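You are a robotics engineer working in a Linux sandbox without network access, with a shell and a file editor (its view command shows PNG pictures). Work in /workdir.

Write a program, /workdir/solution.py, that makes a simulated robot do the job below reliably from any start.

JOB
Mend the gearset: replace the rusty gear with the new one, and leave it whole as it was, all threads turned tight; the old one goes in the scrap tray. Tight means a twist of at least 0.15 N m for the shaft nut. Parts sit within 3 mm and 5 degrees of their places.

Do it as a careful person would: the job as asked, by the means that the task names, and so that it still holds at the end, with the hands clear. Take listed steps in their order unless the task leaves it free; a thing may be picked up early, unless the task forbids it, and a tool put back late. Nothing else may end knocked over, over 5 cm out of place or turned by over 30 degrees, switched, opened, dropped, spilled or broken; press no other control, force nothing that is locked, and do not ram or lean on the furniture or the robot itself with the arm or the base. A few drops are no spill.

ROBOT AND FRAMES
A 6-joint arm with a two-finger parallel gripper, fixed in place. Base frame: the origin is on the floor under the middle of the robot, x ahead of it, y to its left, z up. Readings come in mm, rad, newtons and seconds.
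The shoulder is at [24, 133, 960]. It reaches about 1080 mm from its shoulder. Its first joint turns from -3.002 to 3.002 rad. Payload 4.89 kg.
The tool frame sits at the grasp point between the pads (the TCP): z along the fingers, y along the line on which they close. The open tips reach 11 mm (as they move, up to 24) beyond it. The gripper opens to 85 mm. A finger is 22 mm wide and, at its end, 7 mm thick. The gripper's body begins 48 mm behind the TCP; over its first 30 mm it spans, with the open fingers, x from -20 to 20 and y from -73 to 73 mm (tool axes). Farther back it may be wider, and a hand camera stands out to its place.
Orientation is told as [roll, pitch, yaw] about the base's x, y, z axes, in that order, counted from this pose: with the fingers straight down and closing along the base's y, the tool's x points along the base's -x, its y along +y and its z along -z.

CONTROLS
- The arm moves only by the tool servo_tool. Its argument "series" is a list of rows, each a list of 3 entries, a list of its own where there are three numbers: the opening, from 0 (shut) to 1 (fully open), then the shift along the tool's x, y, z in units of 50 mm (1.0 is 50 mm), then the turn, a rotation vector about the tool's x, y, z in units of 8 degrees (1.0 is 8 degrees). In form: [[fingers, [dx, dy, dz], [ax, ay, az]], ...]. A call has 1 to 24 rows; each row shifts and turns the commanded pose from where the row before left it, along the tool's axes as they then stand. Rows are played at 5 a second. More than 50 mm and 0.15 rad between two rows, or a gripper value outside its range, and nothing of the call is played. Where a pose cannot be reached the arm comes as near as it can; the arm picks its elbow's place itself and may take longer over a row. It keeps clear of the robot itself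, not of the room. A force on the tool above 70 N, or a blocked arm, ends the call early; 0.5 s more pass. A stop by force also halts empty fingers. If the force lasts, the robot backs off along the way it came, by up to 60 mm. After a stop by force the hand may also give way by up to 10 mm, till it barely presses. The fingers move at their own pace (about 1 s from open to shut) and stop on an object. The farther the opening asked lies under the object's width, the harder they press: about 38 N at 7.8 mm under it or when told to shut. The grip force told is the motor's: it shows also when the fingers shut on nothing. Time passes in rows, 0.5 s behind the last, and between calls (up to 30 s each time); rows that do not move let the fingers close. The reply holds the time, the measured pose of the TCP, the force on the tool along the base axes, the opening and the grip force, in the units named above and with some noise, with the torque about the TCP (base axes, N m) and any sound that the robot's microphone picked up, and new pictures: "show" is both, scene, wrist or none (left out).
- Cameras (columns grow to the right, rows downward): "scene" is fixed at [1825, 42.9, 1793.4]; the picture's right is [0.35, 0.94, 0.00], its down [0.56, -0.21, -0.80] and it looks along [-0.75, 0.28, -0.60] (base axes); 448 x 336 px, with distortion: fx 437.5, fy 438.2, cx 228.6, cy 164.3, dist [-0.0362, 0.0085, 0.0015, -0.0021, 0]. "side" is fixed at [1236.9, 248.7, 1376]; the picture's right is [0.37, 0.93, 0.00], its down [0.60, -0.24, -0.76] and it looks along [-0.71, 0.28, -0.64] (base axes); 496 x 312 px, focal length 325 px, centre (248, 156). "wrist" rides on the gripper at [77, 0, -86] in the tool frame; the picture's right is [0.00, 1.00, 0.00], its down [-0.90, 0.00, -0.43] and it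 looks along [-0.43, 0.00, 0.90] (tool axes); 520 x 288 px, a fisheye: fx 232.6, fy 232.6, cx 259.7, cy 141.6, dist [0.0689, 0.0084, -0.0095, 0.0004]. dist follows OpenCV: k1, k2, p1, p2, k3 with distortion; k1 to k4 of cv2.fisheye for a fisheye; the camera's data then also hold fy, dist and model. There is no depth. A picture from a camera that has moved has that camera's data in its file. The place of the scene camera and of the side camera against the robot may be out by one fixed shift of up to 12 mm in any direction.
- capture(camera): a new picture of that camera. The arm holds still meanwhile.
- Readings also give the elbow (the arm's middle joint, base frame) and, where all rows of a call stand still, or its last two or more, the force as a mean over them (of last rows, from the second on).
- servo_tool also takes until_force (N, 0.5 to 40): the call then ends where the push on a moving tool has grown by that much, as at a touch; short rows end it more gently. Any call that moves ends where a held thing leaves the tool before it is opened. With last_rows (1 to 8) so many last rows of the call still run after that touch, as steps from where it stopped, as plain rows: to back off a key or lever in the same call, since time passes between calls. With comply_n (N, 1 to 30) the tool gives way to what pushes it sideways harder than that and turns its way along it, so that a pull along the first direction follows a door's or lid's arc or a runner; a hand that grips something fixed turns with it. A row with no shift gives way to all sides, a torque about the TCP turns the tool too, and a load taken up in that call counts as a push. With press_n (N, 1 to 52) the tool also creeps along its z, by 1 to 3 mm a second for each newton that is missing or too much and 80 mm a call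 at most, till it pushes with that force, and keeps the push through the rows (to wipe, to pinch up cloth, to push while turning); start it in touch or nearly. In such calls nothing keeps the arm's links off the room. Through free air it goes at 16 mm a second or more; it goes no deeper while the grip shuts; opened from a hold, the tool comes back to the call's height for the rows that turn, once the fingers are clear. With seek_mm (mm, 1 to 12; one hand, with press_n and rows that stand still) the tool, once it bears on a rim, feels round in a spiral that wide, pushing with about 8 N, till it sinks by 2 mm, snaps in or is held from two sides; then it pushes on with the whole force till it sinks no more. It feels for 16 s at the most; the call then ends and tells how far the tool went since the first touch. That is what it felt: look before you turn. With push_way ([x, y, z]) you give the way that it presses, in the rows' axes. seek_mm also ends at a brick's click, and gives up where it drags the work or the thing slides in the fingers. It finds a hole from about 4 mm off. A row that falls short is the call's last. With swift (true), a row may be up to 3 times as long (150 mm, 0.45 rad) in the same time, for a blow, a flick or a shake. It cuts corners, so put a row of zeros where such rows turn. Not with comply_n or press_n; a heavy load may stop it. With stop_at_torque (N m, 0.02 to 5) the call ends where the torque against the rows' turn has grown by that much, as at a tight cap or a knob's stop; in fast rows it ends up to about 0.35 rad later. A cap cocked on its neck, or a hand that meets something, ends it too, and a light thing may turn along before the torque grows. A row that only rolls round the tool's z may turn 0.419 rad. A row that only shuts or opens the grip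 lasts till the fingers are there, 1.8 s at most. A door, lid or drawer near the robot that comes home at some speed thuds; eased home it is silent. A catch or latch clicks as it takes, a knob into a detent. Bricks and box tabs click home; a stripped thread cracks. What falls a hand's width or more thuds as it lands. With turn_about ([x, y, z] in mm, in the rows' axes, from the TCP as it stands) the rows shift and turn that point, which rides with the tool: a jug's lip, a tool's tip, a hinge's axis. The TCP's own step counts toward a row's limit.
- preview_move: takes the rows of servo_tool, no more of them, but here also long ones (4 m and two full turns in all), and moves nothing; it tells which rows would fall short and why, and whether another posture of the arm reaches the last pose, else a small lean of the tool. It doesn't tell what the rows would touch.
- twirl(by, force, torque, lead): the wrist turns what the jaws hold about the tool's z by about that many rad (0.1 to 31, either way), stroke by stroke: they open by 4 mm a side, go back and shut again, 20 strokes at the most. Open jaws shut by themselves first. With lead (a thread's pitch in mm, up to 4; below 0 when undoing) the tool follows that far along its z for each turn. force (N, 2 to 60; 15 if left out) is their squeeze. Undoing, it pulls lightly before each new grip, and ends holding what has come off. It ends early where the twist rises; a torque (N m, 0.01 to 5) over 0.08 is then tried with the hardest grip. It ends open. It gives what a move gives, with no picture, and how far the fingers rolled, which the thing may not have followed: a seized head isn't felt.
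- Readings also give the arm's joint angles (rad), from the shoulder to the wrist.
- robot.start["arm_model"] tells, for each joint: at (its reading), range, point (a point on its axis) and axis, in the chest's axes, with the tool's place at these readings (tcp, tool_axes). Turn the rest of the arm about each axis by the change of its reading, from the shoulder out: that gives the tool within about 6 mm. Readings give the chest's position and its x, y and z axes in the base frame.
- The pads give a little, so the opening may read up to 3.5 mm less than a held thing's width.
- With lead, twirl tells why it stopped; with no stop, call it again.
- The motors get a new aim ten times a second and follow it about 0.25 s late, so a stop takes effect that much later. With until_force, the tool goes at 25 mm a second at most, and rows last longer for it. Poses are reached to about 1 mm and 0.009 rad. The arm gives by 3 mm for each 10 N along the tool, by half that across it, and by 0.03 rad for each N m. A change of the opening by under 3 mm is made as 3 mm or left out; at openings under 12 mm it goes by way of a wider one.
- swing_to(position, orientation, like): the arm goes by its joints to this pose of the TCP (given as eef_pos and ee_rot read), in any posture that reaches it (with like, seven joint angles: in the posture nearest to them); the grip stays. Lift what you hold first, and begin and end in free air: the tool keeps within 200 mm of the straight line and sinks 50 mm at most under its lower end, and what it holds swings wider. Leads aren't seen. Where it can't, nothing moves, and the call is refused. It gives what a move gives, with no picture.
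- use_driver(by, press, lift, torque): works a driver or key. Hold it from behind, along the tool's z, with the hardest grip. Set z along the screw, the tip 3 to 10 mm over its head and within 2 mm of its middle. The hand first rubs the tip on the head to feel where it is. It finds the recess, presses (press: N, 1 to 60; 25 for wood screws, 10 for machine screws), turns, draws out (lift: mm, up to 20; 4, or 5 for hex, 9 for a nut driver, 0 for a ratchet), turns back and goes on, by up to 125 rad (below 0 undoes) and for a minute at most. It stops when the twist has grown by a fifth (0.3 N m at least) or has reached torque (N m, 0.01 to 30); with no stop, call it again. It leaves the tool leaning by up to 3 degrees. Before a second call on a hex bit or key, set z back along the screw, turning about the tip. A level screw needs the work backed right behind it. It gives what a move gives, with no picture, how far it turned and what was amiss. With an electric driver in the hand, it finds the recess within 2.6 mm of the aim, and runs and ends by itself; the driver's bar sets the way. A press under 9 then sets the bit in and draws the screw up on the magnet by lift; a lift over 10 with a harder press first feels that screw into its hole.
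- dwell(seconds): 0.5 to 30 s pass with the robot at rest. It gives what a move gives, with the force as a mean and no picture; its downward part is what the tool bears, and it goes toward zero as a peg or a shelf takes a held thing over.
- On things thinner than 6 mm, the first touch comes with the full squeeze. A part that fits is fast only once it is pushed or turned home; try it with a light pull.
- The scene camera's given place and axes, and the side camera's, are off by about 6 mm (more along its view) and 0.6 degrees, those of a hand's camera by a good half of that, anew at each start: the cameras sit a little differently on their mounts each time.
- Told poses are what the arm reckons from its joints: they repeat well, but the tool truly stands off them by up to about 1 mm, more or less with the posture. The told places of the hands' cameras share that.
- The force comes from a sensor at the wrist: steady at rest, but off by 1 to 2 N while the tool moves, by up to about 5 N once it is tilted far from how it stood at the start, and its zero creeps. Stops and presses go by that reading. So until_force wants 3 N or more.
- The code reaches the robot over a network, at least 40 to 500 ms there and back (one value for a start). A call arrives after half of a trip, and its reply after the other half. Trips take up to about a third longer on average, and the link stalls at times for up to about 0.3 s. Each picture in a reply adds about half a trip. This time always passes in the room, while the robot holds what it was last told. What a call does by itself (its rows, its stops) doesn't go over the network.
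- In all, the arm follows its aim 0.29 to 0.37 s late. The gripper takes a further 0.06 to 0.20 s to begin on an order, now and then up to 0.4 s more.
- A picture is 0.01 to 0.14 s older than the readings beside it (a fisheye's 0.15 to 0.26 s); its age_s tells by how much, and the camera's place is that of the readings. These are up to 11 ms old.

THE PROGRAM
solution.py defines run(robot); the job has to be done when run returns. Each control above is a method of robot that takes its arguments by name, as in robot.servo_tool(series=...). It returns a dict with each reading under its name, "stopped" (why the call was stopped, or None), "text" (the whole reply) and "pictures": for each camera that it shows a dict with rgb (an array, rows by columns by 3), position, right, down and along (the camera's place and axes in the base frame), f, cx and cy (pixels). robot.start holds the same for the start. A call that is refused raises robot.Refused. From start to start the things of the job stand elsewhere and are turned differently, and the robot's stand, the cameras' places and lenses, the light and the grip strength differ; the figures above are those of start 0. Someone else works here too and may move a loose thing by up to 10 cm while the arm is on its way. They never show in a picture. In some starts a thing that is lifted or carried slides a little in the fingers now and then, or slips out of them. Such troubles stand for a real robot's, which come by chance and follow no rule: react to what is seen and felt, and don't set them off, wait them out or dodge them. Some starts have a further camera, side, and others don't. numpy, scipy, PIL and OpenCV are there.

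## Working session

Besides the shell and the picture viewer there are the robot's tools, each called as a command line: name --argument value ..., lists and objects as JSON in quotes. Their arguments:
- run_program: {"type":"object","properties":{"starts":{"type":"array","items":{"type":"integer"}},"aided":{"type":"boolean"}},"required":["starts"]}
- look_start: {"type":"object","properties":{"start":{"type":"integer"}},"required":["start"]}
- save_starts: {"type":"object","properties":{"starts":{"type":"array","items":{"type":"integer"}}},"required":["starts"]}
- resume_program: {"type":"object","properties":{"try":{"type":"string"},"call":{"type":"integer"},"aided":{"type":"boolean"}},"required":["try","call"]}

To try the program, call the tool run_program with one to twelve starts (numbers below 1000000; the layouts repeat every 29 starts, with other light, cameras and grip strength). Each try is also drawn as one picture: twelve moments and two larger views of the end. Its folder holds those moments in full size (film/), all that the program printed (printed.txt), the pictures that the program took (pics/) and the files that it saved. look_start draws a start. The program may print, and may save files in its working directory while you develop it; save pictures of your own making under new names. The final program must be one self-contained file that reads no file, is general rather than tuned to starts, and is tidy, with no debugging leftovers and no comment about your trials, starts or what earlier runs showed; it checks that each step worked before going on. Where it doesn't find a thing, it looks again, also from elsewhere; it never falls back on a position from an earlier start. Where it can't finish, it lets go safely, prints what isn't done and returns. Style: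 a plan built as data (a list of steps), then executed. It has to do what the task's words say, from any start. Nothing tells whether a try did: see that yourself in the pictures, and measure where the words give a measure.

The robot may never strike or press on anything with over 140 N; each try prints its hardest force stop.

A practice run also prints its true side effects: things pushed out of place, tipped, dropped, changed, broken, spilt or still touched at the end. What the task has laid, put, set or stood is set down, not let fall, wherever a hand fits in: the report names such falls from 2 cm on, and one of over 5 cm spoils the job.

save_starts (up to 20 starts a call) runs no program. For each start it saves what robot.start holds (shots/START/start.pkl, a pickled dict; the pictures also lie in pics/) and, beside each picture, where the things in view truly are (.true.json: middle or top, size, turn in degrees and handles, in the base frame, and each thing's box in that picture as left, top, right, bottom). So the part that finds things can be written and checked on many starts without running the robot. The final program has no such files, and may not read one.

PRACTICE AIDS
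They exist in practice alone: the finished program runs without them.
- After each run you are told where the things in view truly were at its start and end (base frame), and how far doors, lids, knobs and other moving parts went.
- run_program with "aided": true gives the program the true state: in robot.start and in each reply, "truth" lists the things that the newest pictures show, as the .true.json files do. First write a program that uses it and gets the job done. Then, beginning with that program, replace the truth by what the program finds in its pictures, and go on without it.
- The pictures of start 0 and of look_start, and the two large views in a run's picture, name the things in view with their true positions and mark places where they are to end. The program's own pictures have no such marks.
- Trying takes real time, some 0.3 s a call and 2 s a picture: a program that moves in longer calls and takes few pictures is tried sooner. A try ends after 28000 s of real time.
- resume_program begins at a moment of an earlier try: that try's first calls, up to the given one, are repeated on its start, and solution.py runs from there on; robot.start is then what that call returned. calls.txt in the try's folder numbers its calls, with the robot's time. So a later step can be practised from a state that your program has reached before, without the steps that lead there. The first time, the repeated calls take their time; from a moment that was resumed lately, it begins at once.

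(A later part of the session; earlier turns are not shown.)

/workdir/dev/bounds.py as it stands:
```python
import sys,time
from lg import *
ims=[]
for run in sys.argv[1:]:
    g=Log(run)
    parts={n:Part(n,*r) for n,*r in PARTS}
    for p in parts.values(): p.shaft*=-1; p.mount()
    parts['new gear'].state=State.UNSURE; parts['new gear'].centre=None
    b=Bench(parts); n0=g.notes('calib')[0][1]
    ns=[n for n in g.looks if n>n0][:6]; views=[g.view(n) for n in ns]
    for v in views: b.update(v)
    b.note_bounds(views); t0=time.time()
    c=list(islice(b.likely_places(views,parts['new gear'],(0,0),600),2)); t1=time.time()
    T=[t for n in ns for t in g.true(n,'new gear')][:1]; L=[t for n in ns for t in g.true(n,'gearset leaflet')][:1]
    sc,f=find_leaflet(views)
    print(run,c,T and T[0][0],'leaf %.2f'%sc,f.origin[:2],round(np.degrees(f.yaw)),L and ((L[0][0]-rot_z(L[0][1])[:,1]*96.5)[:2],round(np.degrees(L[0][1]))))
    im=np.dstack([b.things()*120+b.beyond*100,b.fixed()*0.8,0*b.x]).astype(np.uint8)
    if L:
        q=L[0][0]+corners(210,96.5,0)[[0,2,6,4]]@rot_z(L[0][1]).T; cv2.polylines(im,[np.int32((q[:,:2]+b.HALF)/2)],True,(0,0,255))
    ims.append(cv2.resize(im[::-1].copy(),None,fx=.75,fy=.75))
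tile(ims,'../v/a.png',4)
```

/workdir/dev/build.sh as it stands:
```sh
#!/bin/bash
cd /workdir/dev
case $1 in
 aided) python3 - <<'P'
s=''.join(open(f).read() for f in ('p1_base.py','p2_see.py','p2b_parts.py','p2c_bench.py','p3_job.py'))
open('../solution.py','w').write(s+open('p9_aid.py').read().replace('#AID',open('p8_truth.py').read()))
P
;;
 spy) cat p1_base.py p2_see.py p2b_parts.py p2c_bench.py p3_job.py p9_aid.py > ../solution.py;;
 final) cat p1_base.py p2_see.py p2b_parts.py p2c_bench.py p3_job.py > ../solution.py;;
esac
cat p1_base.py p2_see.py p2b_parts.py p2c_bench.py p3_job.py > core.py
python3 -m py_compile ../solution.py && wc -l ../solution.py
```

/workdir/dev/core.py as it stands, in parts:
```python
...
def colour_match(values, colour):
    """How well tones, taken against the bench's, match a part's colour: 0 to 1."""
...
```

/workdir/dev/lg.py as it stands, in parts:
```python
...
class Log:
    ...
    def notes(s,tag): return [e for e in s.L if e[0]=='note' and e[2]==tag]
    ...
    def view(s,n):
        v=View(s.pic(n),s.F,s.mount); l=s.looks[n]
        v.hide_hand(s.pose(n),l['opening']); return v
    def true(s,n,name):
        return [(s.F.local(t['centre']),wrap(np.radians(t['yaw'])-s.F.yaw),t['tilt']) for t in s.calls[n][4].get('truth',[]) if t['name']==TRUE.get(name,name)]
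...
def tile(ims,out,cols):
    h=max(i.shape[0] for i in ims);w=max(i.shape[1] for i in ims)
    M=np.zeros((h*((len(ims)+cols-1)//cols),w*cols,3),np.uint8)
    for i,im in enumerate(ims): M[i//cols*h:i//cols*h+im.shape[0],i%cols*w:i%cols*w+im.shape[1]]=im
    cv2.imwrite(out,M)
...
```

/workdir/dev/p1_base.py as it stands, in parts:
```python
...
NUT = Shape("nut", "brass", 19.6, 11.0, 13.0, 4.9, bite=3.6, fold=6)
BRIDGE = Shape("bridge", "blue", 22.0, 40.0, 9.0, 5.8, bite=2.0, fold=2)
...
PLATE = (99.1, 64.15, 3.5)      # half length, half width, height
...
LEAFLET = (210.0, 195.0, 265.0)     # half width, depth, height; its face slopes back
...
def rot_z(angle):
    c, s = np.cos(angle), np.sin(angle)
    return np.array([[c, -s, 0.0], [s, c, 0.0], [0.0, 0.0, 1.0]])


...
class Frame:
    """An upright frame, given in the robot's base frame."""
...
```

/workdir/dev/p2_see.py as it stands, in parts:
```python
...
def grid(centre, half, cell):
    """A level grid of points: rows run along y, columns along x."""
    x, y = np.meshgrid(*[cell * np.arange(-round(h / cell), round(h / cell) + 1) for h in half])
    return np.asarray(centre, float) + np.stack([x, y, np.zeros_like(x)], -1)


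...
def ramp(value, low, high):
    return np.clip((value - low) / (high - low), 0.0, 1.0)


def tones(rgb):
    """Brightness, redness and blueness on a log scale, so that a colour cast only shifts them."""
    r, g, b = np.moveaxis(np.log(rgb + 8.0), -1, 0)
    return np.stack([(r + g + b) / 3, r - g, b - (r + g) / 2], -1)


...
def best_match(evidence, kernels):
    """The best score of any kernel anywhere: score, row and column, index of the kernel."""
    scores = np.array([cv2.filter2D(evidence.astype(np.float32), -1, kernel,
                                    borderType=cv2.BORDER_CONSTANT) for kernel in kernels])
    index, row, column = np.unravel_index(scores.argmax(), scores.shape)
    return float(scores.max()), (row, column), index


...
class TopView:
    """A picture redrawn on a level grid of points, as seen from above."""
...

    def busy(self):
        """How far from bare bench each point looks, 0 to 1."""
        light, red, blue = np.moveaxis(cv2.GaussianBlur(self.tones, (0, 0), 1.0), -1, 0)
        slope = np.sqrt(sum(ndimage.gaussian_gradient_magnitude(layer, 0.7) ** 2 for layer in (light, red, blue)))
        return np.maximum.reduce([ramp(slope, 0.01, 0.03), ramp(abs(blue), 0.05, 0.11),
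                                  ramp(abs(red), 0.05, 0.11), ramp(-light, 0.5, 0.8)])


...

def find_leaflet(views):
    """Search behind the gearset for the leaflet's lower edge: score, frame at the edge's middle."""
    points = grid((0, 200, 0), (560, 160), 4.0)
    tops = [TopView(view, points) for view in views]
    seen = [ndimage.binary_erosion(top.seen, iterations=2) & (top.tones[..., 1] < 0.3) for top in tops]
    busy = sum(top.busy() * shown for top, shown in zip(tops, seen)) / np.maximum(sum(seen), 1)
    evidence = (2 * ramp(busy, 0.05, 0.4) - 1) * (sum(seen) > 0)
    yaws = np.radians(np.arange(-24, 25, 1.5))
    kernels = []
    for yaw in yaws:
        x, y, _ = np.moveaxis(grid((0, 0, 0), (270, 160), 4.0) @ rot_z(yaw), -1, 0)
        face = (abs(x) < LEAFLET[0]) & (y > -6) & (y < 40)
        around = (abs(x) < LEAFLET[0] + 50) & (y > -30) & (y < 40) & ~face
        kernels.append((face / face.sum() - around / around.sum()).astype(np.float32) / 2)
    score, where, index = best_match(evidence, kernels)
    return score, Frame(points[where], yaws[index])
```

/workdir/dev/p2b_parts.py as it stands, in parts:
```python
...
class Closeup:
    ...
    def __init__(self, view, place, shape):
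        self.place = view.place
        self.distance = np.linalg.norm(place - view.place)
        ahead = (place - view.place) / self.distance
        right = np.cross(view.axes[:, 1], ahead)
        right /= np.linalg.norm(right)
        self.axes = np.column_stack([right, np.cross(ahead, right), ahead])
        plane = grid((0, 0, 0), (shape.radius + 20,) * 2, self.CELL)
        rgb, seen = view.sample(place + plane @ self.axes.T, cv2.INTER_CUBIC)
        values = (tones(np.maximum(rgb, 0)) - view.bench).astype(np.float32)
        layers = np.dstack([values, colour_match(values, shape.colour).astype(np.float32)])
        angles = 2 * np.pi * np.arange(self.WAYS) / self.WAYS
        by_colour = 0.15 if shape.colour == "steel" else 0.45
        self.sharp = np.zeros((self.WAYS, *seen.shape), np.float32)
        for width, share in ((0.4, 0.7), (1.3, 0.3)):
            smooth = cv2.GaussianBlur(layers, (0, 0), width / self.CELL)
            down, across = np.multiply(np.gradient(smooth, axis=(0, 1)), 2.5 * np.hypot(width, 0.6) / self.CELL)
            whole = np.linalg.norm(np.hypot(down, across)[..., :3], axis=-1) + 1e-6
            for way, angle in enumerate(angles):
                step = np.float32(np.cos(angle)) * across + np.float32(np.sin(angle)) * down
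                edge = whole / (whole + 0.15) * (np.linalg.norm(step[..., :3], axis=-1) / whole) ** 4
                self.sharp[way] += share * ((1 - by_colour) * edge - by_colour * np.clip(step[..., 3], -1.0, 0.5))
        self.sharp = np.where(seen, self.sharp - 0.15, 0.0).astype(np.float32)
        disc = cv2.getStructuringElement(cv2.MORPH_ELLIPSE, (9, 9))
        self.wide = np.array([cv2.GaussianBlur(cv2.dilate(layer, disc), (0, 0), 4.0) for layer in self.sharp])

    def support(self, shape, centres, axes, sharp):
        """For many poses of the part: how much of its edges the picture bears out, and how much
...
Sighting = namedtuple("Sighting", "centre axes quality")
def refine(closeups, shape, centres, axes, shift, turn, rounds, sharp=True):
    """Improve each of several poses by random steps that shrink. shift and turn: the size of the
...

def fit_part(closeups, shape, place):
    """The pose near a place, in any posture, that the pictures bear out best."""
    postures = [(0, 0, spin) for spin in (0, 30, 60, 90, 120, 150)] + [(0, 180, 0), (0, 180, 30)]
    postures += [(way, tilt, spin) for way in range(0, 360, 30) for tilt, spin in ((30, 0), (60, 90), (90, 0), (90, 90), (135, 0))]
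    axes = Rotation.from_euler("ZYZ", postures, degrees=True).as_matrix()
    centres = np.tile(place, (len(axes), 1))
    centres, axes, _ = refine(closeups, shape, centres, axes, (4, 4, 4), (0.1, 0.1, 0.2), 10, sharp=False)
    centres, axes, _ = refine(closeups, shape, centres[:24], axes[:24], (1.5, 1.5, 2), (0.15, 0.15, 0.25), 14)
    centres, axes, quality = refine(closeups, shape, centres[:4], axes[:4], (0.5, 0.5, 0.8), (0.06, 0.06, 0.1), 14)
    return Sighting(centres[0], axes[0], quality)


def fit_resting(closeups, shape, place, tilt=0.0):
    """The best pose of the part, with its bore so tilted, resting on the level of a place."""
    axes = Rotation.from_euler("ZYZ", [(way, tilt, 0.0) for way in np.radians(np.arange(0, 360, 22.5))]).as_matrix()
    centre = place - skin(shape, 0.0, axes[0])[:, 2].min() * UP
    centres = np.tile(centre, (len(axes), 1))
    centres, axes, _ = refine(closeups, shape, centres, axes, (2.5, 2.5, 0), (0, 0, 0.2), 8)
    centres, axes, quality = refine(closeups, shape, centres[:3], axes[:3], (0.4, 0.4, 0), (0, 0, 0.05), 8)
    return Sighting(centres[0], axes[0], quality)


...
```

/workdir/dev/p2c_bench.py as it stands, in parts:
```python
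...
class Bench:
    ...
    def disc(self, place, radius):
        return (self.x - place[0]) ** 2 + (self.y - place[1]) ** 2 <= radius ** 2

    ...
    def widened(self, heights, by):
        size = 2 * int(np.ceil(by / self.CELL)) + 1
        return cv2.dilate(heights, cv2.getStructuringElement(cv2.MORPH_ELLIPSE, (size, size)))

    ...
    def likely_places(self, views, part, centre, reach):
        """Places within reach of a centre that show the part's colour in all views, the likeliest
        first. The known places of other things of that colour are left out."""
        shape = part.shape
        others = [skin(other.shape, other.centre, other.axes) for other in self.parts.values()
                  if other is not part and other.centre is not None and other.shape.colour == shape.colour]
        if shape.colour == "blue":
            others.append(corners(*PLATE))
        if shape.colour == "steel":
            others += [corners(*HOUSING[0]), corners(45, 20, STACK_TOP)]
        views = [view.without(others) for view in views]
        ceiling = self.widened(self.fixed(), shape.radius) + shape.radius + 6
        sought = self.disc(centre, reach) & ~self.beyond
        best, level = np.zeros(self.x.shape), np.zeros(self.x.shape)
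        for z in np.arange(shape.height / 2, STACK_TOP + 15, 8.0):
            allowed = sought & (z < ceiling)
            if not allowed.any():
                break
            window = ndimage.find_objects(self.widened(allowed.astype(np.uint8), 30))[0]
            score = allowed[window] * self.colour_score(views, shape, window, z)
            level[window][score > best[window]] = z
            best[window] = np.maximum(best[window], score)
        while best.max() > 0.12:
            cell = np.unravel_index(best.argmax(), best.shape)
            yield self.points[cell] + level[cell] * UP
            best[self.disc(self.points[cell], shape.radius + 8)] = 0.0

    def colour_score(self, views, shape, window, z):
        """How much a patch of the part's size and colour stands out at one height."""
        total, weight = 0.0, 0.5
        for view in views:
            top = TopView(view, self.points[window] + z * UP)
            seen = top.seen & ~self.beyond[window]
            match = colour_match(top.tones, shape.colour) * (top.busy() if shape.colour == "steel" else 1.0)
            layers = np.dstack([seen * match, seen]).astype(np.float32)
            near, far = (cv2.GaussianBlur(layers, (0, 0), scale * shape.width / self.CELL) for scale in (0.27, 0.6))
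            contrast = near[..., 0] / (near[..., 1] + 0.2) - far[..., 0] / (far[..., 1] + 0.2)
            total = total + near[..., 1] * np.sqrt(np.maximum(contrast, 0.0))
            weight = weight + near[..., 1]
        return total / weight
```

View /workdir/v/a.png

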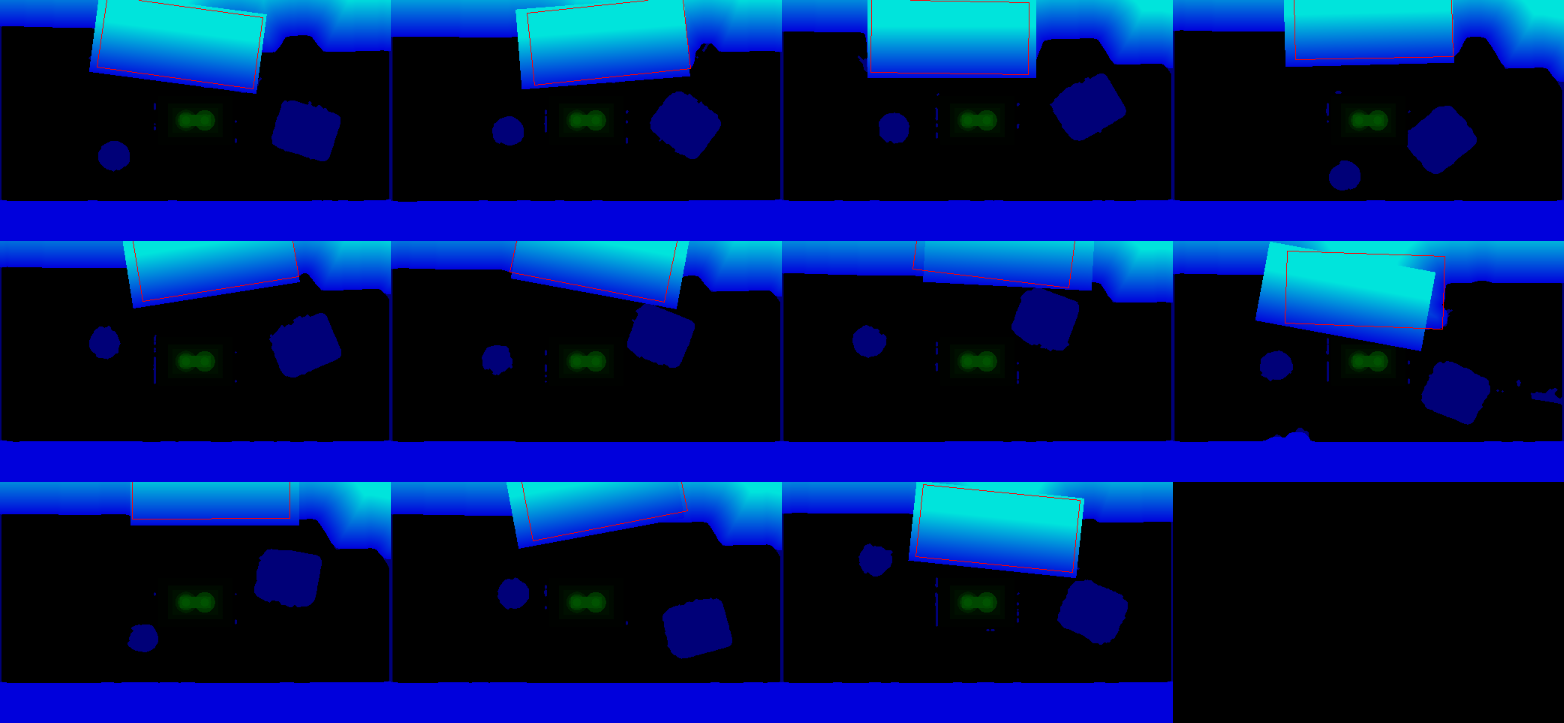

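```bash
cd /workdir/dev; python3 - <<'E'
def rep(a,b,cnt=1):
    global s
    assert s.count(a)==cnt,(a,s.count(a))
    s=s.replace(a,b)
s=open('p2_see.py').read()
rep('''    def busy(self):
        """How far from bare bench each point looks, 0 to 1."""
        light, red, blue = np.moveaxis(cv2.GaussianBlur(self.tones, (0, 0), 1.0), -1, 0)''','''    def busy(self, keenness=1.0):
        """How far from bare bench each point looks, 0 to 1."""
        light, red, blue = np.moveaxis(cv2.GaussianBlur(keenness * self.tones, (0, 0), 1.0), -1, 0)''')
i=s.index("def find_leaflet")
s=s[:i]+'''def find_leaflet(views):
    """Search behind the gearset for the leaflet's lower edge: score, frame at the edge's middle."""
    points = grid((0, 190, 0), (560, 160), 2.5)
    off_plate = (abs(points[..., 0]) > PLATE[0] + 8) | (points[..., 1] > PLATE[1] + 8)
    tops = [TopView(view, points) for view in views]
    seen = [ndimage.binary_erosion(top.seen & (top.tones[..., 1] < 0.3), iterations=3) & off_plate for top in tops]
    evidence = sum((2 * top.busy() - 0.7) * shown for top, shown in zip(tops, seen)) / np.maximum(sum(seen), 1)
    yaws = np.radians(np.arange(-24, 25, 1.0))
    kernels = []
    for yaw in yaws:
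        x, y, _ = np.moveaxis(grid((0, 0, 0), (270, 140), 2.5) @ rot_z(yaw), -1, 0)
        edge = (abs(x) < LEAFLET[0]) & (y > -2) & (y < 8)
        ends = (abs(x) < LEAFLET[0] + 60) & (y > -2) & (y < 8) & ~edge
        ahead = (abs(x) < LEAFLET[0]) & (y > -24) & (y < -10)
        kernels.append(np.float32((edge * 1.0 - ends) / edge.sum() - 0.7 * ahead / ahead.sum()) / 2)
    score, where, index = best_match(evidence, kernels)
    return score, Frame(points[where], yaws[index])

'''
open('p2_see.py','w').write(s)
s=open('p2c_bench.py').read()
rep("top.busy() if shape","top.busy(0.35) if shape")
open('p2c_bench.py','w').write(s)

s=open('p2b_parts.py').read()
rep("(shape.radius + 20,) * 2","(shape.radius + 26,) * 2")
i=s.index("def fit_part"); j=s.index("def fit_resting")
s=s[:i]+'''def fit_part(closeups, shape, place):
    """The pose near a place, in any posture, that the pictures bear out best."""
    spins = (0, 30, 60, 90, 120, 150) if shape is BRIDGE else (0,)
    postures = [(0, 0, spin / 2) for spin in range(0, 360, 30) if shape is BRIDGE or spin < (120 if shape is NUT else 30)]
    postures += [(way, 30, spin) for way in range(0, 360, 60) for spin in spins]
    postures += [(way, tilt, spin) for way in range(0, 360, 30) for tilt, spin in ((60, 90), (90, 90))]
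    if shape is NUT:
        postures += [(0, 180, 0), (0, 180, 30)] + [(way, 140, 0) for way in range(0, 360, 60)]
    axes = Rotation.from_euler("ZYZ", postures, degrees=True).as_matrix()
    places = place + 4.0 * np.array(list(product(range(-3, 4), range(-3, 4), (-4, -2, 0, 2, 4))))
    places = places[places[:, 2] > 1]
    centres = np.array([places[sum(c.support(shape, places, np.tile(turn, (len(places), 1, 1)), False)[0]
                                   for c in closeups).argmax()] for turn in axes])
    centres, axes, _ = refine(closeups, shape, centres, axes, (2, 2, 3), (0.12, 0.12, 0.2), 8, sharp=False)
    centres, axes, _ = refine(closeups, shape, centres[:20], axes[:20], (1.5, 1.5, 2), (0.15, 0.15, 0.25), 14)
    centres, axes, quality = refine(closeups, shape, centres[:4], axes[:4], (0.5, 0.5, 0.8), (0.06, 0.06, 0.1), 14)
    return Sighting(centres[0], axes[0], quality)


'''+s[j:]
open('p2b_parts.py','w').write(s)
E
./build.sh aided; python3 bounds.py 015_start{45..55} 011_start4{2,3}
```

```text
1789 ../solution.py
015_start45 [array([-198.,  -96.,    8.]), array([-136.,  114.,   88.])] [-215.   -95.8    8.3] leaf 0.70 [-50.  112.5] -8 (array([-53.6, 113.7]), -8)
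015_start46 [array([-198.,  -30.,    8.]), array([234., -66.,  16.])] [-205.9  -31.5    8.3] leaf 0.67 [ 77.5 117.5] 6 (array([ 71.1, 117.6]), 6)
015_start47 [array([-214.,  -22.,    8.]), array([226.,  62.,  16.])] [-220.   -22.6    8.3] leaf 0.71 [-60. 125.] 0 (array([-73.9, 126. ]), -1)
015_start48 [array([ -58., -152.,    8.]), array([ 90., 154.,  80.])] [ -61.4 -150.8    8.1] leaf 0.69 [ 22.5 167.5] 1 (array([ 16.6, 167.1]), 1)
015_start49 [array([-224.,   40.,    8.]), array([-260.,   46.,    8.])] [-238.5   45.6    8.6] leaf 0.72 [ 65. 195.] 9 (array([ 68.8, 194. ]), 9)
015_start50 [array([-226.,   -2.,    8.]), array([182.,   6.,  16.])] [-234.8    3.1    8.5] leaf 0.62 [ 17.5 197.5] -10 (array([  3.9, 198.2]), -11)
015_start51 [array([-272.,   40.,    8.]), array([-304.,   58.,    8.])] [-286.1   50.     8.5] leaf 0.50 [ 82.5 217.5] 0 (array([ 37. , 222.5]), -7)
015_start52 [array([-236.,  -16.,    8.]), array([-272.,  -12.,    8.])] [-243.1  -15.9    8. ] leaf 0.65 [-5. 95.] -2 (array([-11.4,  95.5]), -2)
015_start53 [array([-136.,  -98.,    8.]), array([236.,   2.,  16.])] [-139.1  -97.1    8.4] leaf 0.63 [ 45. 230.] 2 (array([ 42.8, 223.9]), 0)
015_start54 [array([-184.,   16.,    8.]), array([226., -28.,   8.])] [-193.2   20.1    8.7] leaf 0.68 [ 50.  202.5] 11 (array([ 65.3, 205.3]), 11)
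015_start55 [array([-256.,   98.,    8.]), array([-284.,  122.,    8.])] [-268.5  110.7    7.5] leaf 0.69 [ 42.5 102.5] -6 (array([ 46.4, 102. ]), -6)
011_start42 [array([-334.,   22.,    8.]), array([104., 128.,  80.])] [-356.3   33.2    8.8] leaf 0.68 [ 25.  167.5] -17 (array([ 23.6, 169.6]), -17)
011_start43 [array([-142.,  -46.,    8.]), array([-106.,  -50.,   16.])] [-141.6  -45.     7.6] leaf 0.72 [-57.5 102.5] 6 (array([-49.8, 103.8]), 6)
```

```bash
cd /workdir/dev; python3 - <<'E'
def rep(a,b,cnt=1):
    global s
    assert s.count(a)==cnt,(a,s.count(a))
    s=s.replace(a,b)
s=open('p2c_bench.py').read()
rep('''            near, far = (cv2.GaussianBlur(layers, (0, 0), scale * shape.width / self.CELL) for scale in (0.27, 0.6))
''','''            near, far = (cv2.filter2D(layers, -1, disc / disc.sum()) for disc in discs)
''')
rep('''        total, weight = 0.0, 0.5
''','''        away = np.linalg.norm(grid((0, 0, 0), (shape.radius + 20,) * 2, self.CELL), axis=-1)
        discs = [np.float32(ramp(shape.radius + more - away, -3, 3)) for more in (2, 16)]
        total, weight = 0.0, 0.5
''')
open('p2c_bench.py','w').write(s)
E
./build.sh aided; python3 bounds.py 015_start{45..55} 011_start4{2,3} | cut -c1-110
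```

```text
1791 ../solution.py
015_start45 [array([-200.,  -96.,    8.]), array([-82.,  44.,   8.])] [-215.   -95.8    8.3] leaf 0.70 [-50.  
015_start46 [array([-192.,  -32.,    8.]), array([-228.,  -26.,    8.])] [-205.9  -31.5    8.3] leaf 0.67 [ 77
015_start47 [array([-208.,  -24.,    8.]), array([-244.,  -20.,    8.])] [-220.   -22.6    8.3] leaf 0.71 [-60
015_start48 [array([ -44., -150.,   16.]), array([ -80., -154.,   16.])] [ -61.4 -150.8    8.1] leaf 0.69 [ 22
015_start49 [array([-226.,   42.,    8.]), array([ 80., -48.,   8.])] [-238.5   45.6    8.6] leaf 0.72 [ 65. 1
015_start50 [array([-220.,   -2.,    8.]), array([-254.,   12.,    8.])] [-234.8    3.1    8.5] leaf 0.62 [ 17
015_start51 [array([-272.,   44.,    8.]), array([162.,  50.,  24.])] [-286.1   50.     8.5] leaf 0.50 [ 82.5 
015_start52 [array([-230.,  -18.,    8.]), array([-266.,  -12.,    8.])] [-243.1  -15.9    8. ] leaf 0.65 [-5.
015_start53 [array([-126., -102.,    8.]), array([ 82., -48.,   8.])] [-139.1  -97.1    8.4] leaf 0.63 [ 45. 2
015_start54 [array([-180.,   14.,    8.]), array([-216.,   24.,    8.])] [-193.2   20.1    8.7] leaf 0.68 [ 50
015_start55 [array([-256.,  104.,    8.]), array([ 82., -48.,   8.])] [-268.5  110.7    7.5] leaf 0.69 [ 42.5 
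011_start42 [array([-342.,   30.,    8.]), array([104., 128.,  80.])] [-356.3   33.2    8.8] leaf 0.68 [ 25.  
011_start43 [array([-126.,  -48.,    8.]), array([-162.,  -42.,   16.])] [-141.6  -45.     7.6] leaf 0.72 [-57
```

```bash
cd /workdir/dev; cat > /tmp/t.py <<'E'
import sys,time; sys.path.insert(0,'/workdir/dev')
from lg import *
ims=[]
for s in (45,46,55):
    g=Log('015_start%d'%s); n0=g.notes('calib')[0][1]
    ns=[n for n in g.looks if n>n0][:6]; views=[g.view(n) for n in ns]
    T=[t for n in ns for t in g.true(n,'new gear')][0][0]
    for v in views:
        top=TopView(v,grid(T,(80,80),2.0)); m=colour_match(top.tones,'steel')
        ims.append(cv2.resize(np.dstack([m*100,top.busy(.35)*255,top.seen*100]).astype(np.uint8),None,fx=3,fy=3,interpolation=0))
tile(ims,'../v/a.png',6)
E
python3 /tmp/t.py
```

```text
(no output)
```

View /workdir/v/a.png

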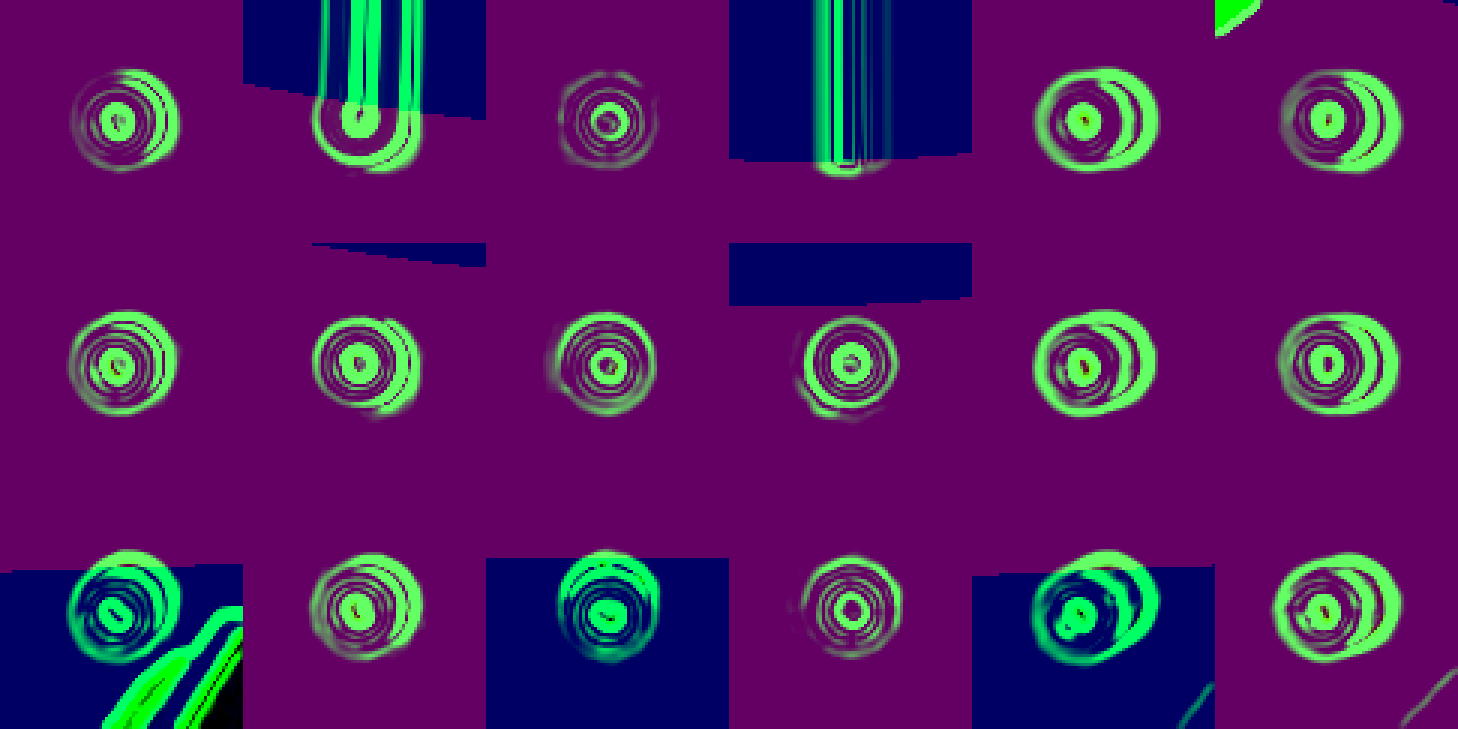

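```bash
cd /workdir/dev; python3 - <<'E'
def rep(a,b,cnt=1):
    global s
    assert s.count(a)==cnt,(a,s.count(a))
    s=s.replace(a,b)
s=open('p2c_bench.py').read()
rep("(shape.radius + 20,) * 2, self.CELL)","(shape.radius + 30,) * 2, self.CELL)")
rep("for more in (2, 16)]","for more in ((9, 26) if shape.colour == \"steel\" else (2, 16))]")
rep("top.busy(0.35)","top.busy(0.6)")
open('p2c_bench.py','w').write(s)
E
./build.sh aided; python3 bounds.py 015_start{45..55} 011_start4{2,3} | cut -c1-100
```

```text
1791 ../solution.py
015_start45 [array([-212.,  -96.,    8.]), array([-176., -100.,   32.])] [-215.   -95.8    8.3] leaf
015_start46 [array([-206.,  -32.,    8.]), array([-170.,  -36.,   32.])] [-205.9  -31.5    8.3] leaf
015_start47 [array([-220.,  -22.,    8.]), array([-186.,  -36.,   32.])] [-220.   -22.6    8.3] leaf
015_start48 [array([ -60., -150.,    8.]), array([ 86., 154.,  80.])] [ -61.4 -150.8    8.1] leaf 0.
015_start49 [array([-238.,   46.,    8.]), array([-206.,   28.,   32.])] [-238.5   45.6    8.6] leaf
015_start50 [array([-234.,    2.,    8.]), array([-200.,  -12.,   32.])] [-234.8    3.1    8.5] leaf
015_start51 [array([-284.,   48.,    8.]), array([-250.,   34.,   32.])] [-286.1   50.     8.5] leaf
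015_start52 [array([-242.,  -16.,    8.]), array([-206.,  -20.,   32.])] [-243.1  -15.9    8. ] leaf
015_start53 [array([-138.,  -98.,    8.]), array([ 78., -42.,   8.])] [-139.1  -97.1    8.4] leaf 0.
015_start54 [array([-192.,   20.,    8.]), array([-158.,    6.,   32.])] [-193.2   20.1    8.7] leaf
015_start55 [array([-266.,  110.,    8.]), array([-232.,   96.,   32.])] [-268.5  110.7    7.5] leaf
011_start42 [array([-354.,   32.,    8.]), array([-318.,   24.,   32.])] [-356.3   33.2    8.8] leaf
011_start43 [array([-142.,  -44.,    8.]), array([-106.,  -48.,   32.])] [-141.6  -45.     7.6] leaf
```

```bash
cd /workdir/dev; python3 - <<'E'
def rep(a,b,cnt=1):
    global s
    assert s.count(a)==cnt,(a,s.count(a))
    s=s.replace(a,b)
s=open('p2c_bench.py').read()
rep('''        while best.max() > 0.12:
''','''        best[best < self.widened(best, 12)] = 0.0
        while best.max() > 0.12:
''')
open('p2c_bench.py','w').write(s)
E
./build.sh aided
```

```text
1792 ../solution.py
```

run_program --starts '[56,57]' --aided true

```text
start 56: the program ran to its end; ended at 1932 s after 906 calls; force stops 0; side effects: none; picture: runs/017_start56/film.png
truly, at the start (base frame, mm): small silver gear middle [465.0, 640.0, 753.0], turned 0.0 degrees; new gear middle [259.0, 699.0, 728.0], turned 83.0 degrees; brass synchro ring middle [415.0, 640.0, 767.0], turned 0.0 degrees; large black gear middle [465.0, 640.0, 781.0], turned 0.0 degrees; small black gear middle [415.0, 640.0, 781.0], turned 0.0 degrees; ball bearing middle [415.0, 640.0, 795.0], turned 0.0 degrees; ball bearing middle [465.0, 640.0, 795.0], turned 0.0 degrees; bridge plate middle [440.0, 640.0, 805.0], turned 0.0 degrees; shaft nut middle [415.0, 640.0, 816.0], turned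 0.0 degrees; shaft nut middle [465.0, 640.0, 816.0], turned 0.0 degrees; rusty gear middle [415.0, 640.0, 753.0], turned 0.0 degrees; scrap top [628.0, 652.0, 724.0], turned 17.0 degrees
truly, at the end (base frame, mm): 
  seen 61 new gear [-181.   59.    8.] 0 0 q0.32
Trouble: dropped first nut.
  seen 104 first nut [-12. -60.  11.] 0 4 q0.53
  seen 131 first nut [   0. -131.    6.] 0 0 q0.51
Trouble: dropped second nut.
Trouble: dropped bridge plate.
  seen 208 bridge plate [  79. -102.    5.] 0 0 q0.49
  seen 233 bridge plate [-144. -130.    5.] 0 0 q0.55
Trouble: dropped second bearing.
  WRONG 418 second bearing (array([226.,  63.,  34.]), 0.19) true [ 71. -72.  10.] 168
  seen 456 second bearing [ 132. -130.    6.] 180 0 q0.41
Trouble: dropped new gear.
  seen 584 new gear [-136.   41.    8.] 0 0 q0.34
  seen 609 new gear [-251.  -26.    8.] 0 0 q0.33
Trouble: dropped second bearing.
  seen 837 second bearing [25. -1. 79.] 169 11 q0.19
Stopped at 'put_on second bearing': lost second bearing

start 57: the program ran to its end; ended at 936 s after 356 calls; force stops 0; side effects: gc bearing1 on the floor; picture: runs/017_start57/film.png
truly, at the start (base frame, mm): small silver gear middle [615.0, 590.0, 753.0], turned 0.0 degrees; new gear middle [593.0, 687.0, 728.0], turned 2.0 degrees; brass synchro ring middle [565.0, 590.0, 767.0], turned 0.0 degrees; large black gear middle [615.0, 590.0, 781.0], turned 0.0 degrees; small black gear middle [565.0, 590.0, 781.0], turned 0.0 degrees; ball bearing middle [565.0, 590.0, 795.0], turned 0.0 degrees; ball bearing middle [615.0, 590.0, 795.0], turned 0.0 degrees; bridge plate middle [590.0, 590.0, 805.0], turned 0.0 degrees; shaft nut middle [565.0, 590.0, 816.0], turned 0.0 degrees; shaft nut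 middle [615.0, 590.0, 816.0], turned 0.0 degrees; rusty gear middle [565.0, 590.0, 753.0], turned 0.0 degrees; scrap top [843.0, 503.0, 724.0], turned 7.0 degrees
truly, at the end (base frame, mm): small silver gear middle [615.0, 590.0, 753.0], turned 0.0 degrees; new gear middle [593.0, 687.0, 728.0], turned 2.0 degrees; brass synchro ring middle [565.0, 590.0, 767.0], turned -1.0 degrees; large black gear middle [615.0, 590.0, 781.0], turned 0.0 degrees; small black gear middle [565.0, 590.0, 781.0], turned 0.0 degrees; ball bearing middle [454.0, 485.0, 726.0], turned 0.0 degrees; bridge plate middle [676.0, 472.0, 725.0], turned 0.0 degrees; shaft nut middle [590.0, 459.0, 726.0], turned 177.0 degrees; shaft nut middle [524.0, 474.0, 726.0], turned -45.0 degrees; rusty gear middle [565.0, 590.0, 753.0], turned 0.0 degrees; scrap top [843.0, 503.0, 724.0], turned 7.0 degrees; scrap tray middle [843.0, 503.0, 735.0], turned 7.0 degrees; gearset leaflet middle [695.0, 880.0, 853.0], turned -13.0 degrees
  seen 59 new gear [ 3. 97.  8.] 0 0 q0.28
Trouble: dropped second nut.
  seen 123 second nut [ 23. -87.  10.] 103 105 q0.48
  seen 148 second nut [ -66. -116.    6.] 0 0 q0.47
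Trouble: dropped second bearing.
Stopped at 'lay_out second bearing': lost second bearing
```

```bash
cd /workdir/dev; python3 lg.py 017_start56 | cut -c1-230 | sed -n 1,400p | grep -v "glance\|grasp\|down " | head -150
```

```text
0 t0 step {'action': 'survey', 'name': None}
28 t38 calib {'frame': (array([439.8, 639.9, 719.8]), np.float64(0.00027053167882140383)), 'mount': array([ 0.2,  2.2, -1.9,  0. , -0. ,  0. ]), 'scatter': 0.2, 'share': 0.83, 'redness': [np.float64(0.4361339807510376), np.float64
50 t64 tray {'score': 0.95, 'place': array([187. ,  14.1,  15. ]), 'yaw': 0.31}
50 t64 step {'action': 'lay_out', 'name': 'new gear'}
61 t84 inspect {'name': 'new gear', 'place': array([-182.,   62.,    8.]), 'seen': (array([-181.3,   60.2,    8. ]), array([[ 1.,  0.,  0.],
       [-0.,  1.,  0.],
       [ 0.,  0.,  1.]]), np.float64(0.3162656007715354))}
61 t84 located {'name': 'new gear', 'centre': array([-181.3,   60.2,    8. ]), 'axes': array([[ 1. ,  0.1,  0. ],
       [-0.1,  1. ,  0. ],
       [ 0. ,  0. ,  1. ]]), 'state': 'FLAT', 'quality': 0.32}
61 t84 step {'action': 'lay_out', 'name': 'first nut'}
       [ 0.,  1.,  0.],
       [ 0.,  0., -1.]])}, 'width': 19.6}
79 t295 drop {'name': 'first nut', 'at': array([-14. , -56.9,  91.2]), 'lean': array([-0., -0.])}
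80 t297 trouble {'text': 'dropped first nut', 'name': 'first nut'}
104 t330 inspect {'name': 'first nut', 'place': array([-12. , -60. ,   6.5]), 'seen': (array([-11.5, -60.2,  11.5]), array([[ 0.6, -0.8,  0. ],
       [ 0.8,  0.6,  0.1],
       [-0.1, -0. ,  1. ]]), np.float64(0.5280637509284013))}
104 t330 located {'name': 'first nut', 'centre': array([-11.5, -60.2,  11.5]), 'axes': array([[ 0.6, -0.8,  0. ],
       [ 0.8,  0.6,  0.1],
       [-0.1, -0. ,  1. ]]), 'state': 'DROPPED', 'quality': 0.53}
       [-0.9,  0.2,  0.3],
       [-0.3,  0. , -1. ]])}, 'width': 19.6}
       [ 0.,  1.,  0.],
       [ 0.,  0., -1.]])}}
131 t384 inspect {'name': 'first nut', 'place': array([   0. , -130. ,    6.5]), 'seen': (array([   0.9, -130. ,    6.5]), array([[ 0.8,  0.5,  0. ],
       [-0.5,  0.8,  0. ],
       [ 0. ,  0. ,  1. ]]), np.float64(0.5063386693684081))}
131 t384 located {'name': 'first nut', 'centre': array([   0.9, -130. ,    6.5]), 'axes': array([[ 0.9, -0.5,  0. ],
       [ 0.5,  0.9,  0. ],
       [ 0. ,  0. ,  1. ]]), 'state': 'FLAT', 'quality': 0.51}
131 t384 step {'action': 'lay_out', 'name': 'second nut'}
       [ 0.,  1.,  0.],
       [ 0.,  0., -1.]])}, 'width': 19.6}
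147 t590 drop {'name': 'second nut', 'at': array([ 24.8,   0.3, 143.9]), 'lean': array([ 0., -0.])}
148 t591 trouble {'text': 'dropped second nut', 'name': 'second nut'}
       [ 0.,  1.,  0.],
       [ 0.,  0., -1.]])}, 'width': 19.6}
       [ 0.,  1.,  0.],
       [ 0.,  0., -1.]])}}
       [-0.2, -1. ,  0. ],
       [ 0. ,  0. ,  1. ]]), np.float64(0.5438437670223212))}
171 t649 located {'name': 'second nut', 'centre': array([ -56.8, -111.4,    6.5]), 'axes': array([[ 1. , -0.2,  0. ],
       [ 0.2,  1. ,  0. ],
       [ 0. ,  0. ,  1. ]]), 'state': 'FLAT', 'quality': 0.54}
171 t649 step {'action': 'lay_out', 'name': 'bridge plate'}
       [ 0.,  1.,  0.],
       [ 0.,  0., -1.]])}, 'width': 22.0}
185 t676 drop {'name': 'bridge plate', 'at': array([  79. , -102.7,   85.7]), 'lean': array([-0.,  0.])}
186 t677 trouble {'text': 'dropped bridge plate', 'name': 'bridge plate'}
208 t707 inspect {'name': 'bridge plate', 'place': array([  78. , -114. ,    4.5]), 'seen': (array([  78.7, -101.5,    4.5]), array([[-1. , -0.1,  0. ],
       [ 0.1, -1. ,  0. ],
       [ 0. ,  0. ,  1. ]]), np.float64(0.48876597432409863))}
208 t707 located {'name': 'bridge plate', 'centre': array([  78.7, -101.5,    4.5]), 'axes': array([[-1. , -0.1,  0. ],
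       [ 0.1, -1. ,  0. ],
       [ 0. ,  0. ,  1. ]]), 'state': 'DROPPED', 'quality': 0.49}
       [ 0.1,  1. ,  0. ],
       [ 0. ,  0. , -1. ]])}, 'width': 22.0}
       [-0.,  1.,  0.],
       [ 0.,  0., -1.]])}}
233 t756 inspect {'name': 'bridge plate', 'place': array([-144. , -130. ,    4.5]), 'seen': (array([-143.7, -130. ,    4.5]), array([[ 1., -0.,  0.],
       [ 0.,  1.,  0.],
       [ 0.,  0.,  1.]]), np.float64(0.5486015880191292))}
233 t756 located {'name': 'bridge plate', 'centre': array([-143.7, -130. ,    4.5]), 'axes': array([[ 1., -0.,  0.],
       [ 0.,  1.,  0.],
       [ 0.,  0.,  1.]]), 'state': 'FLAT', 'quality': 0.55}
233 t756 step {'action': 'lay_out', 'name': 'first bearing'}
       [ 0.,  1.,  0.],
       [ 0.,  0., -1.]])}, 'width': 35.0}
246 t782 bound {'name': 'first bearing', 'before': 95.1, 'after': 98.8, 'aside': array([ 0., -0., -0.]), 'force': array([ 0.5,  0.3, -0.5])}
250 t792 bound {'name': 'first bearing', 'before': 98.9, 'after': 102.7, 'aside': array([-0.1,  0. , -0. ]), 'force': array([ 1.1,  0.3, -1. ])}
       [ 0.,  1.,  0.],
       [ 0.,  0., -1.]])}}
       [-0.3,  1. ,  0. ],
       [ 0. ,  0. ,  1. ]]), np.float64(0.4432290176804201))}
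261 t813 located {'name': 'first bearing', 'centre': array([  70. , -118.8,    6. ]), 'axes': array([[ 1., -0.,  0.],
       [ 0.,  1.,  0.],
       [ 0.,  0.,  1.]]), 'state': 'FLAT', 'quality': 0.44}
261 t813 step {'action': 'lay_out', 'name': 'second bearing'}
       [ 0.,  1.,  0.],
       [ 0.,  0., -1.]])}, 'width': 35.0}
275 t840 bound {'name': 'second bearing', 'before': 94.7, 'after': 98.3, 'aside': array([-0., -0., -0.]), 'force': array([ 0.5, -0.1, -0.7])}
279 t849 bound {'name': 'second bearing', 'before': 98.4, 'after': 102.6, 'aside': array([-0. , -0.1, -0. ]), 'force': array([ 0.7,  0.4, -0.8])}
284 t858 drop {'name': 'second bearing', 'at': array([ 40.8, -17.4, 160.9]), 'lean': array([-0., -0.])}
285 t860 trouble {'text': 'dropped second bearing', 'name': 'second bearing'}
308 t891 inspect {'name': 'second bearing', 'place': array([146., -36.,  22.]), 'seen': (array([141.9, -38.8,  17.6]), array([[ 0. , -0.4,  0.9],
       [ 0. ,  0.9,  0.4],
       [-1. ,  0. ,  0. ]]), np.float64(0.11221387162610381))}
320 t910 inspect {'name': 'second bearing', 'place': array([128.,  36.,  22.]), 'seen': (array([129.1,  40.2,  29.5]), array([[-0.4, -0.9, -0.2],
       [ 0.7, -0.5,  0.6],
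       [-0.6,  0.1,  0.8]]), np.float64(0.1620357102862001))}
334 t934 inspect {'name': 'second bearing', 'place': array([130.,  38.,  22.]), 'seen': (array([121.4,  28.2,  21.6]), array([[ 0. , -0.3,  1. ],
       [ 0. ,  1. ,  0.3],
       [-1. ,  0. ,  0. ]]), np.float64(0.1489695246110578))}
346 t952 inspect {'name': 'second bearing', 'place': array([ 40.8, -17.5,   6. ]), 'seen': (array([ 21.9, -21. ,  19. ]), array([[-1. ,  0.1, -0. ],
       [-0.1, -0.6,  0.8],
       [ 0.1,  0.8,  0.6]]), np.float64(0.07182322532950691))}
367 t980 fullsearch {'name': 'second bearing'}
379 t1000 inspect {'name': 'second bearing', 'place': array([246., -12.,  22.]), 'seen': (array([244.3, -22.2,  21.1]), array([[-0.9,  0.3, -0.3],
       [-0.3,  0.1,  0.9],
       [ 0.4,  0.9, -0. ]]), np.float64(0.16303044392458532))}
392 t1022 inspect {'name': 'second bearing', 'place': array([128.,  36.,  22.]), 'seen': (array([121. ,  28.1,  21.6]), array([[-0. ,  0.2, -1. ],
       [-0. , -1. , -0.2],
       [-1. , -0. ,  0. ]]), np.float64(0.17733105529345067))}
405 t1045 inspect {'name': 'second bearing', 'place': array([226.,  64.,  22.]), 'seen': (array([225.6,  62.6,  33.9]), array([[ 0.7, -0.3,  0.7],
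       [ 0.2,  0.9,  0.2],
       [-0.7, -0. ,  0.7]]), np.float64(0.18691788049481847))}
418 t1066 inspect {'name': 'second bearing', 'place': array([204., -24.,  22.]), 'seen': (array([196.6, -34.8,  13.5]), array([[-0.9,  0.3, -0.3],
       [-0.3, -0.1,  0.9],
       [ 0.2,  0.9,  0.2]]), np.float64(0.139108301668282))}
430 t1086 inspect {'name': 'second bearing', 'place': array([ 72., -72.,  14.]), 'seen': (array([ 71.4, -72.3,   9.9]), array([[ 0.8, -0.6,  0. ],
       [ 0.6,  0.8, -0.2],
       [ 0.1,  0.2,  1. ]]), np.float64(0.41291599019712566))}
430 t1086 located {'name': 'second bearing', 'centre': array([ 71.4, -72.3,   9.9]), 'axes': array([[ 0.8, -0.6,  0. ],
       [ 0.6,  0.8, -0.2],
       [ 0.1,  0.2,  1. ]]), 'state': 'DROPPED', 'quality': 0.41}
       [-1. ,  0.1,  0. ],
       [ 0. ,  0. , -1. ]])}, 'width': 35.0}
       [ 0.,  1.,  0.],
       [ 0.,  0., -1.]])}}
456 t1134 inspect {'name': 'second bearing', 'place': array([ 130., -128.,    6.]), 'seen': (array([ 132.1, -129.4,    6. ]), array([[-0.2, -1. ,  0. ],
       [ 1. , -0.2,  0. ],
       [ 0. ,  0. ,  1. ]]), np.float64(0.40737211721258715))}
456 t1134 located {'name': 'second bearing', 'centre': array([ 132.1, -129.4,    6. ]), 'axes': array([[ 1., -0.,  0.],
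       [ 0.,  1.,  0.],
       [ 0.,  0.,  1.]]), 'state': 'FLAT', 'quality': 0.41}
456 t1134 step {'action': 'lay_out', 'name': 'small black gear'}
       [ 0.,  1.,  0.],
       [ 0.,  0., -1.]])}, 'width': 43.0}
       [ 0.,  1.,  0.],
       [ 0.,  0., -1.]])}}
       [-0.5,  0.9,  0. ],
       [ 0. ,  0. ,  1. ]]), np.float64(0.376824367969244))}
476 t1174 located {'name': 'small black gear', 'centre': array([-157.3,  -45.6,    8. ]), 'axes': array([[ 1.,  0.,  0.],
       [-0.,  1.,  0.],
       [ 0.,  0.,  1.]]), 'state': 'FLAT', 'quality': 0.38}
476 t1174 step {'action': 'lay_out', 'name': 'large black gear'}
       [ 0.,  1.,  0.],
       [ 0.,  0., -1.]])}, 'width': 55.0}
       [ 0.,  1.,  0.],
       [ 0.,  0., -1.]])}}
       [-0.8,  0.6,  0. ],
       [ 0. ,  0. ,  1. ]]), np.float64(0.28234311367801707))}
496 t1216 located {'name': 'large black gear', 'centre': array([ 217.8, -114.2,    8. ]), 'axes': array([[ 1.,  0.,  0.],
       [-0.,  1.,  0.],
       [ 0.,  0.,  1.]]), 'state': 'FLAT', 'quality': 0.28}
496 t1216 step {'action': 'lay_out', 'name': 'synchro ring'}
       [ 0.,  1.,  0.],
       [ 0.,  0., -1.]])}, 'width': 42.0}
       [ 0.,  1.,  0.],
```

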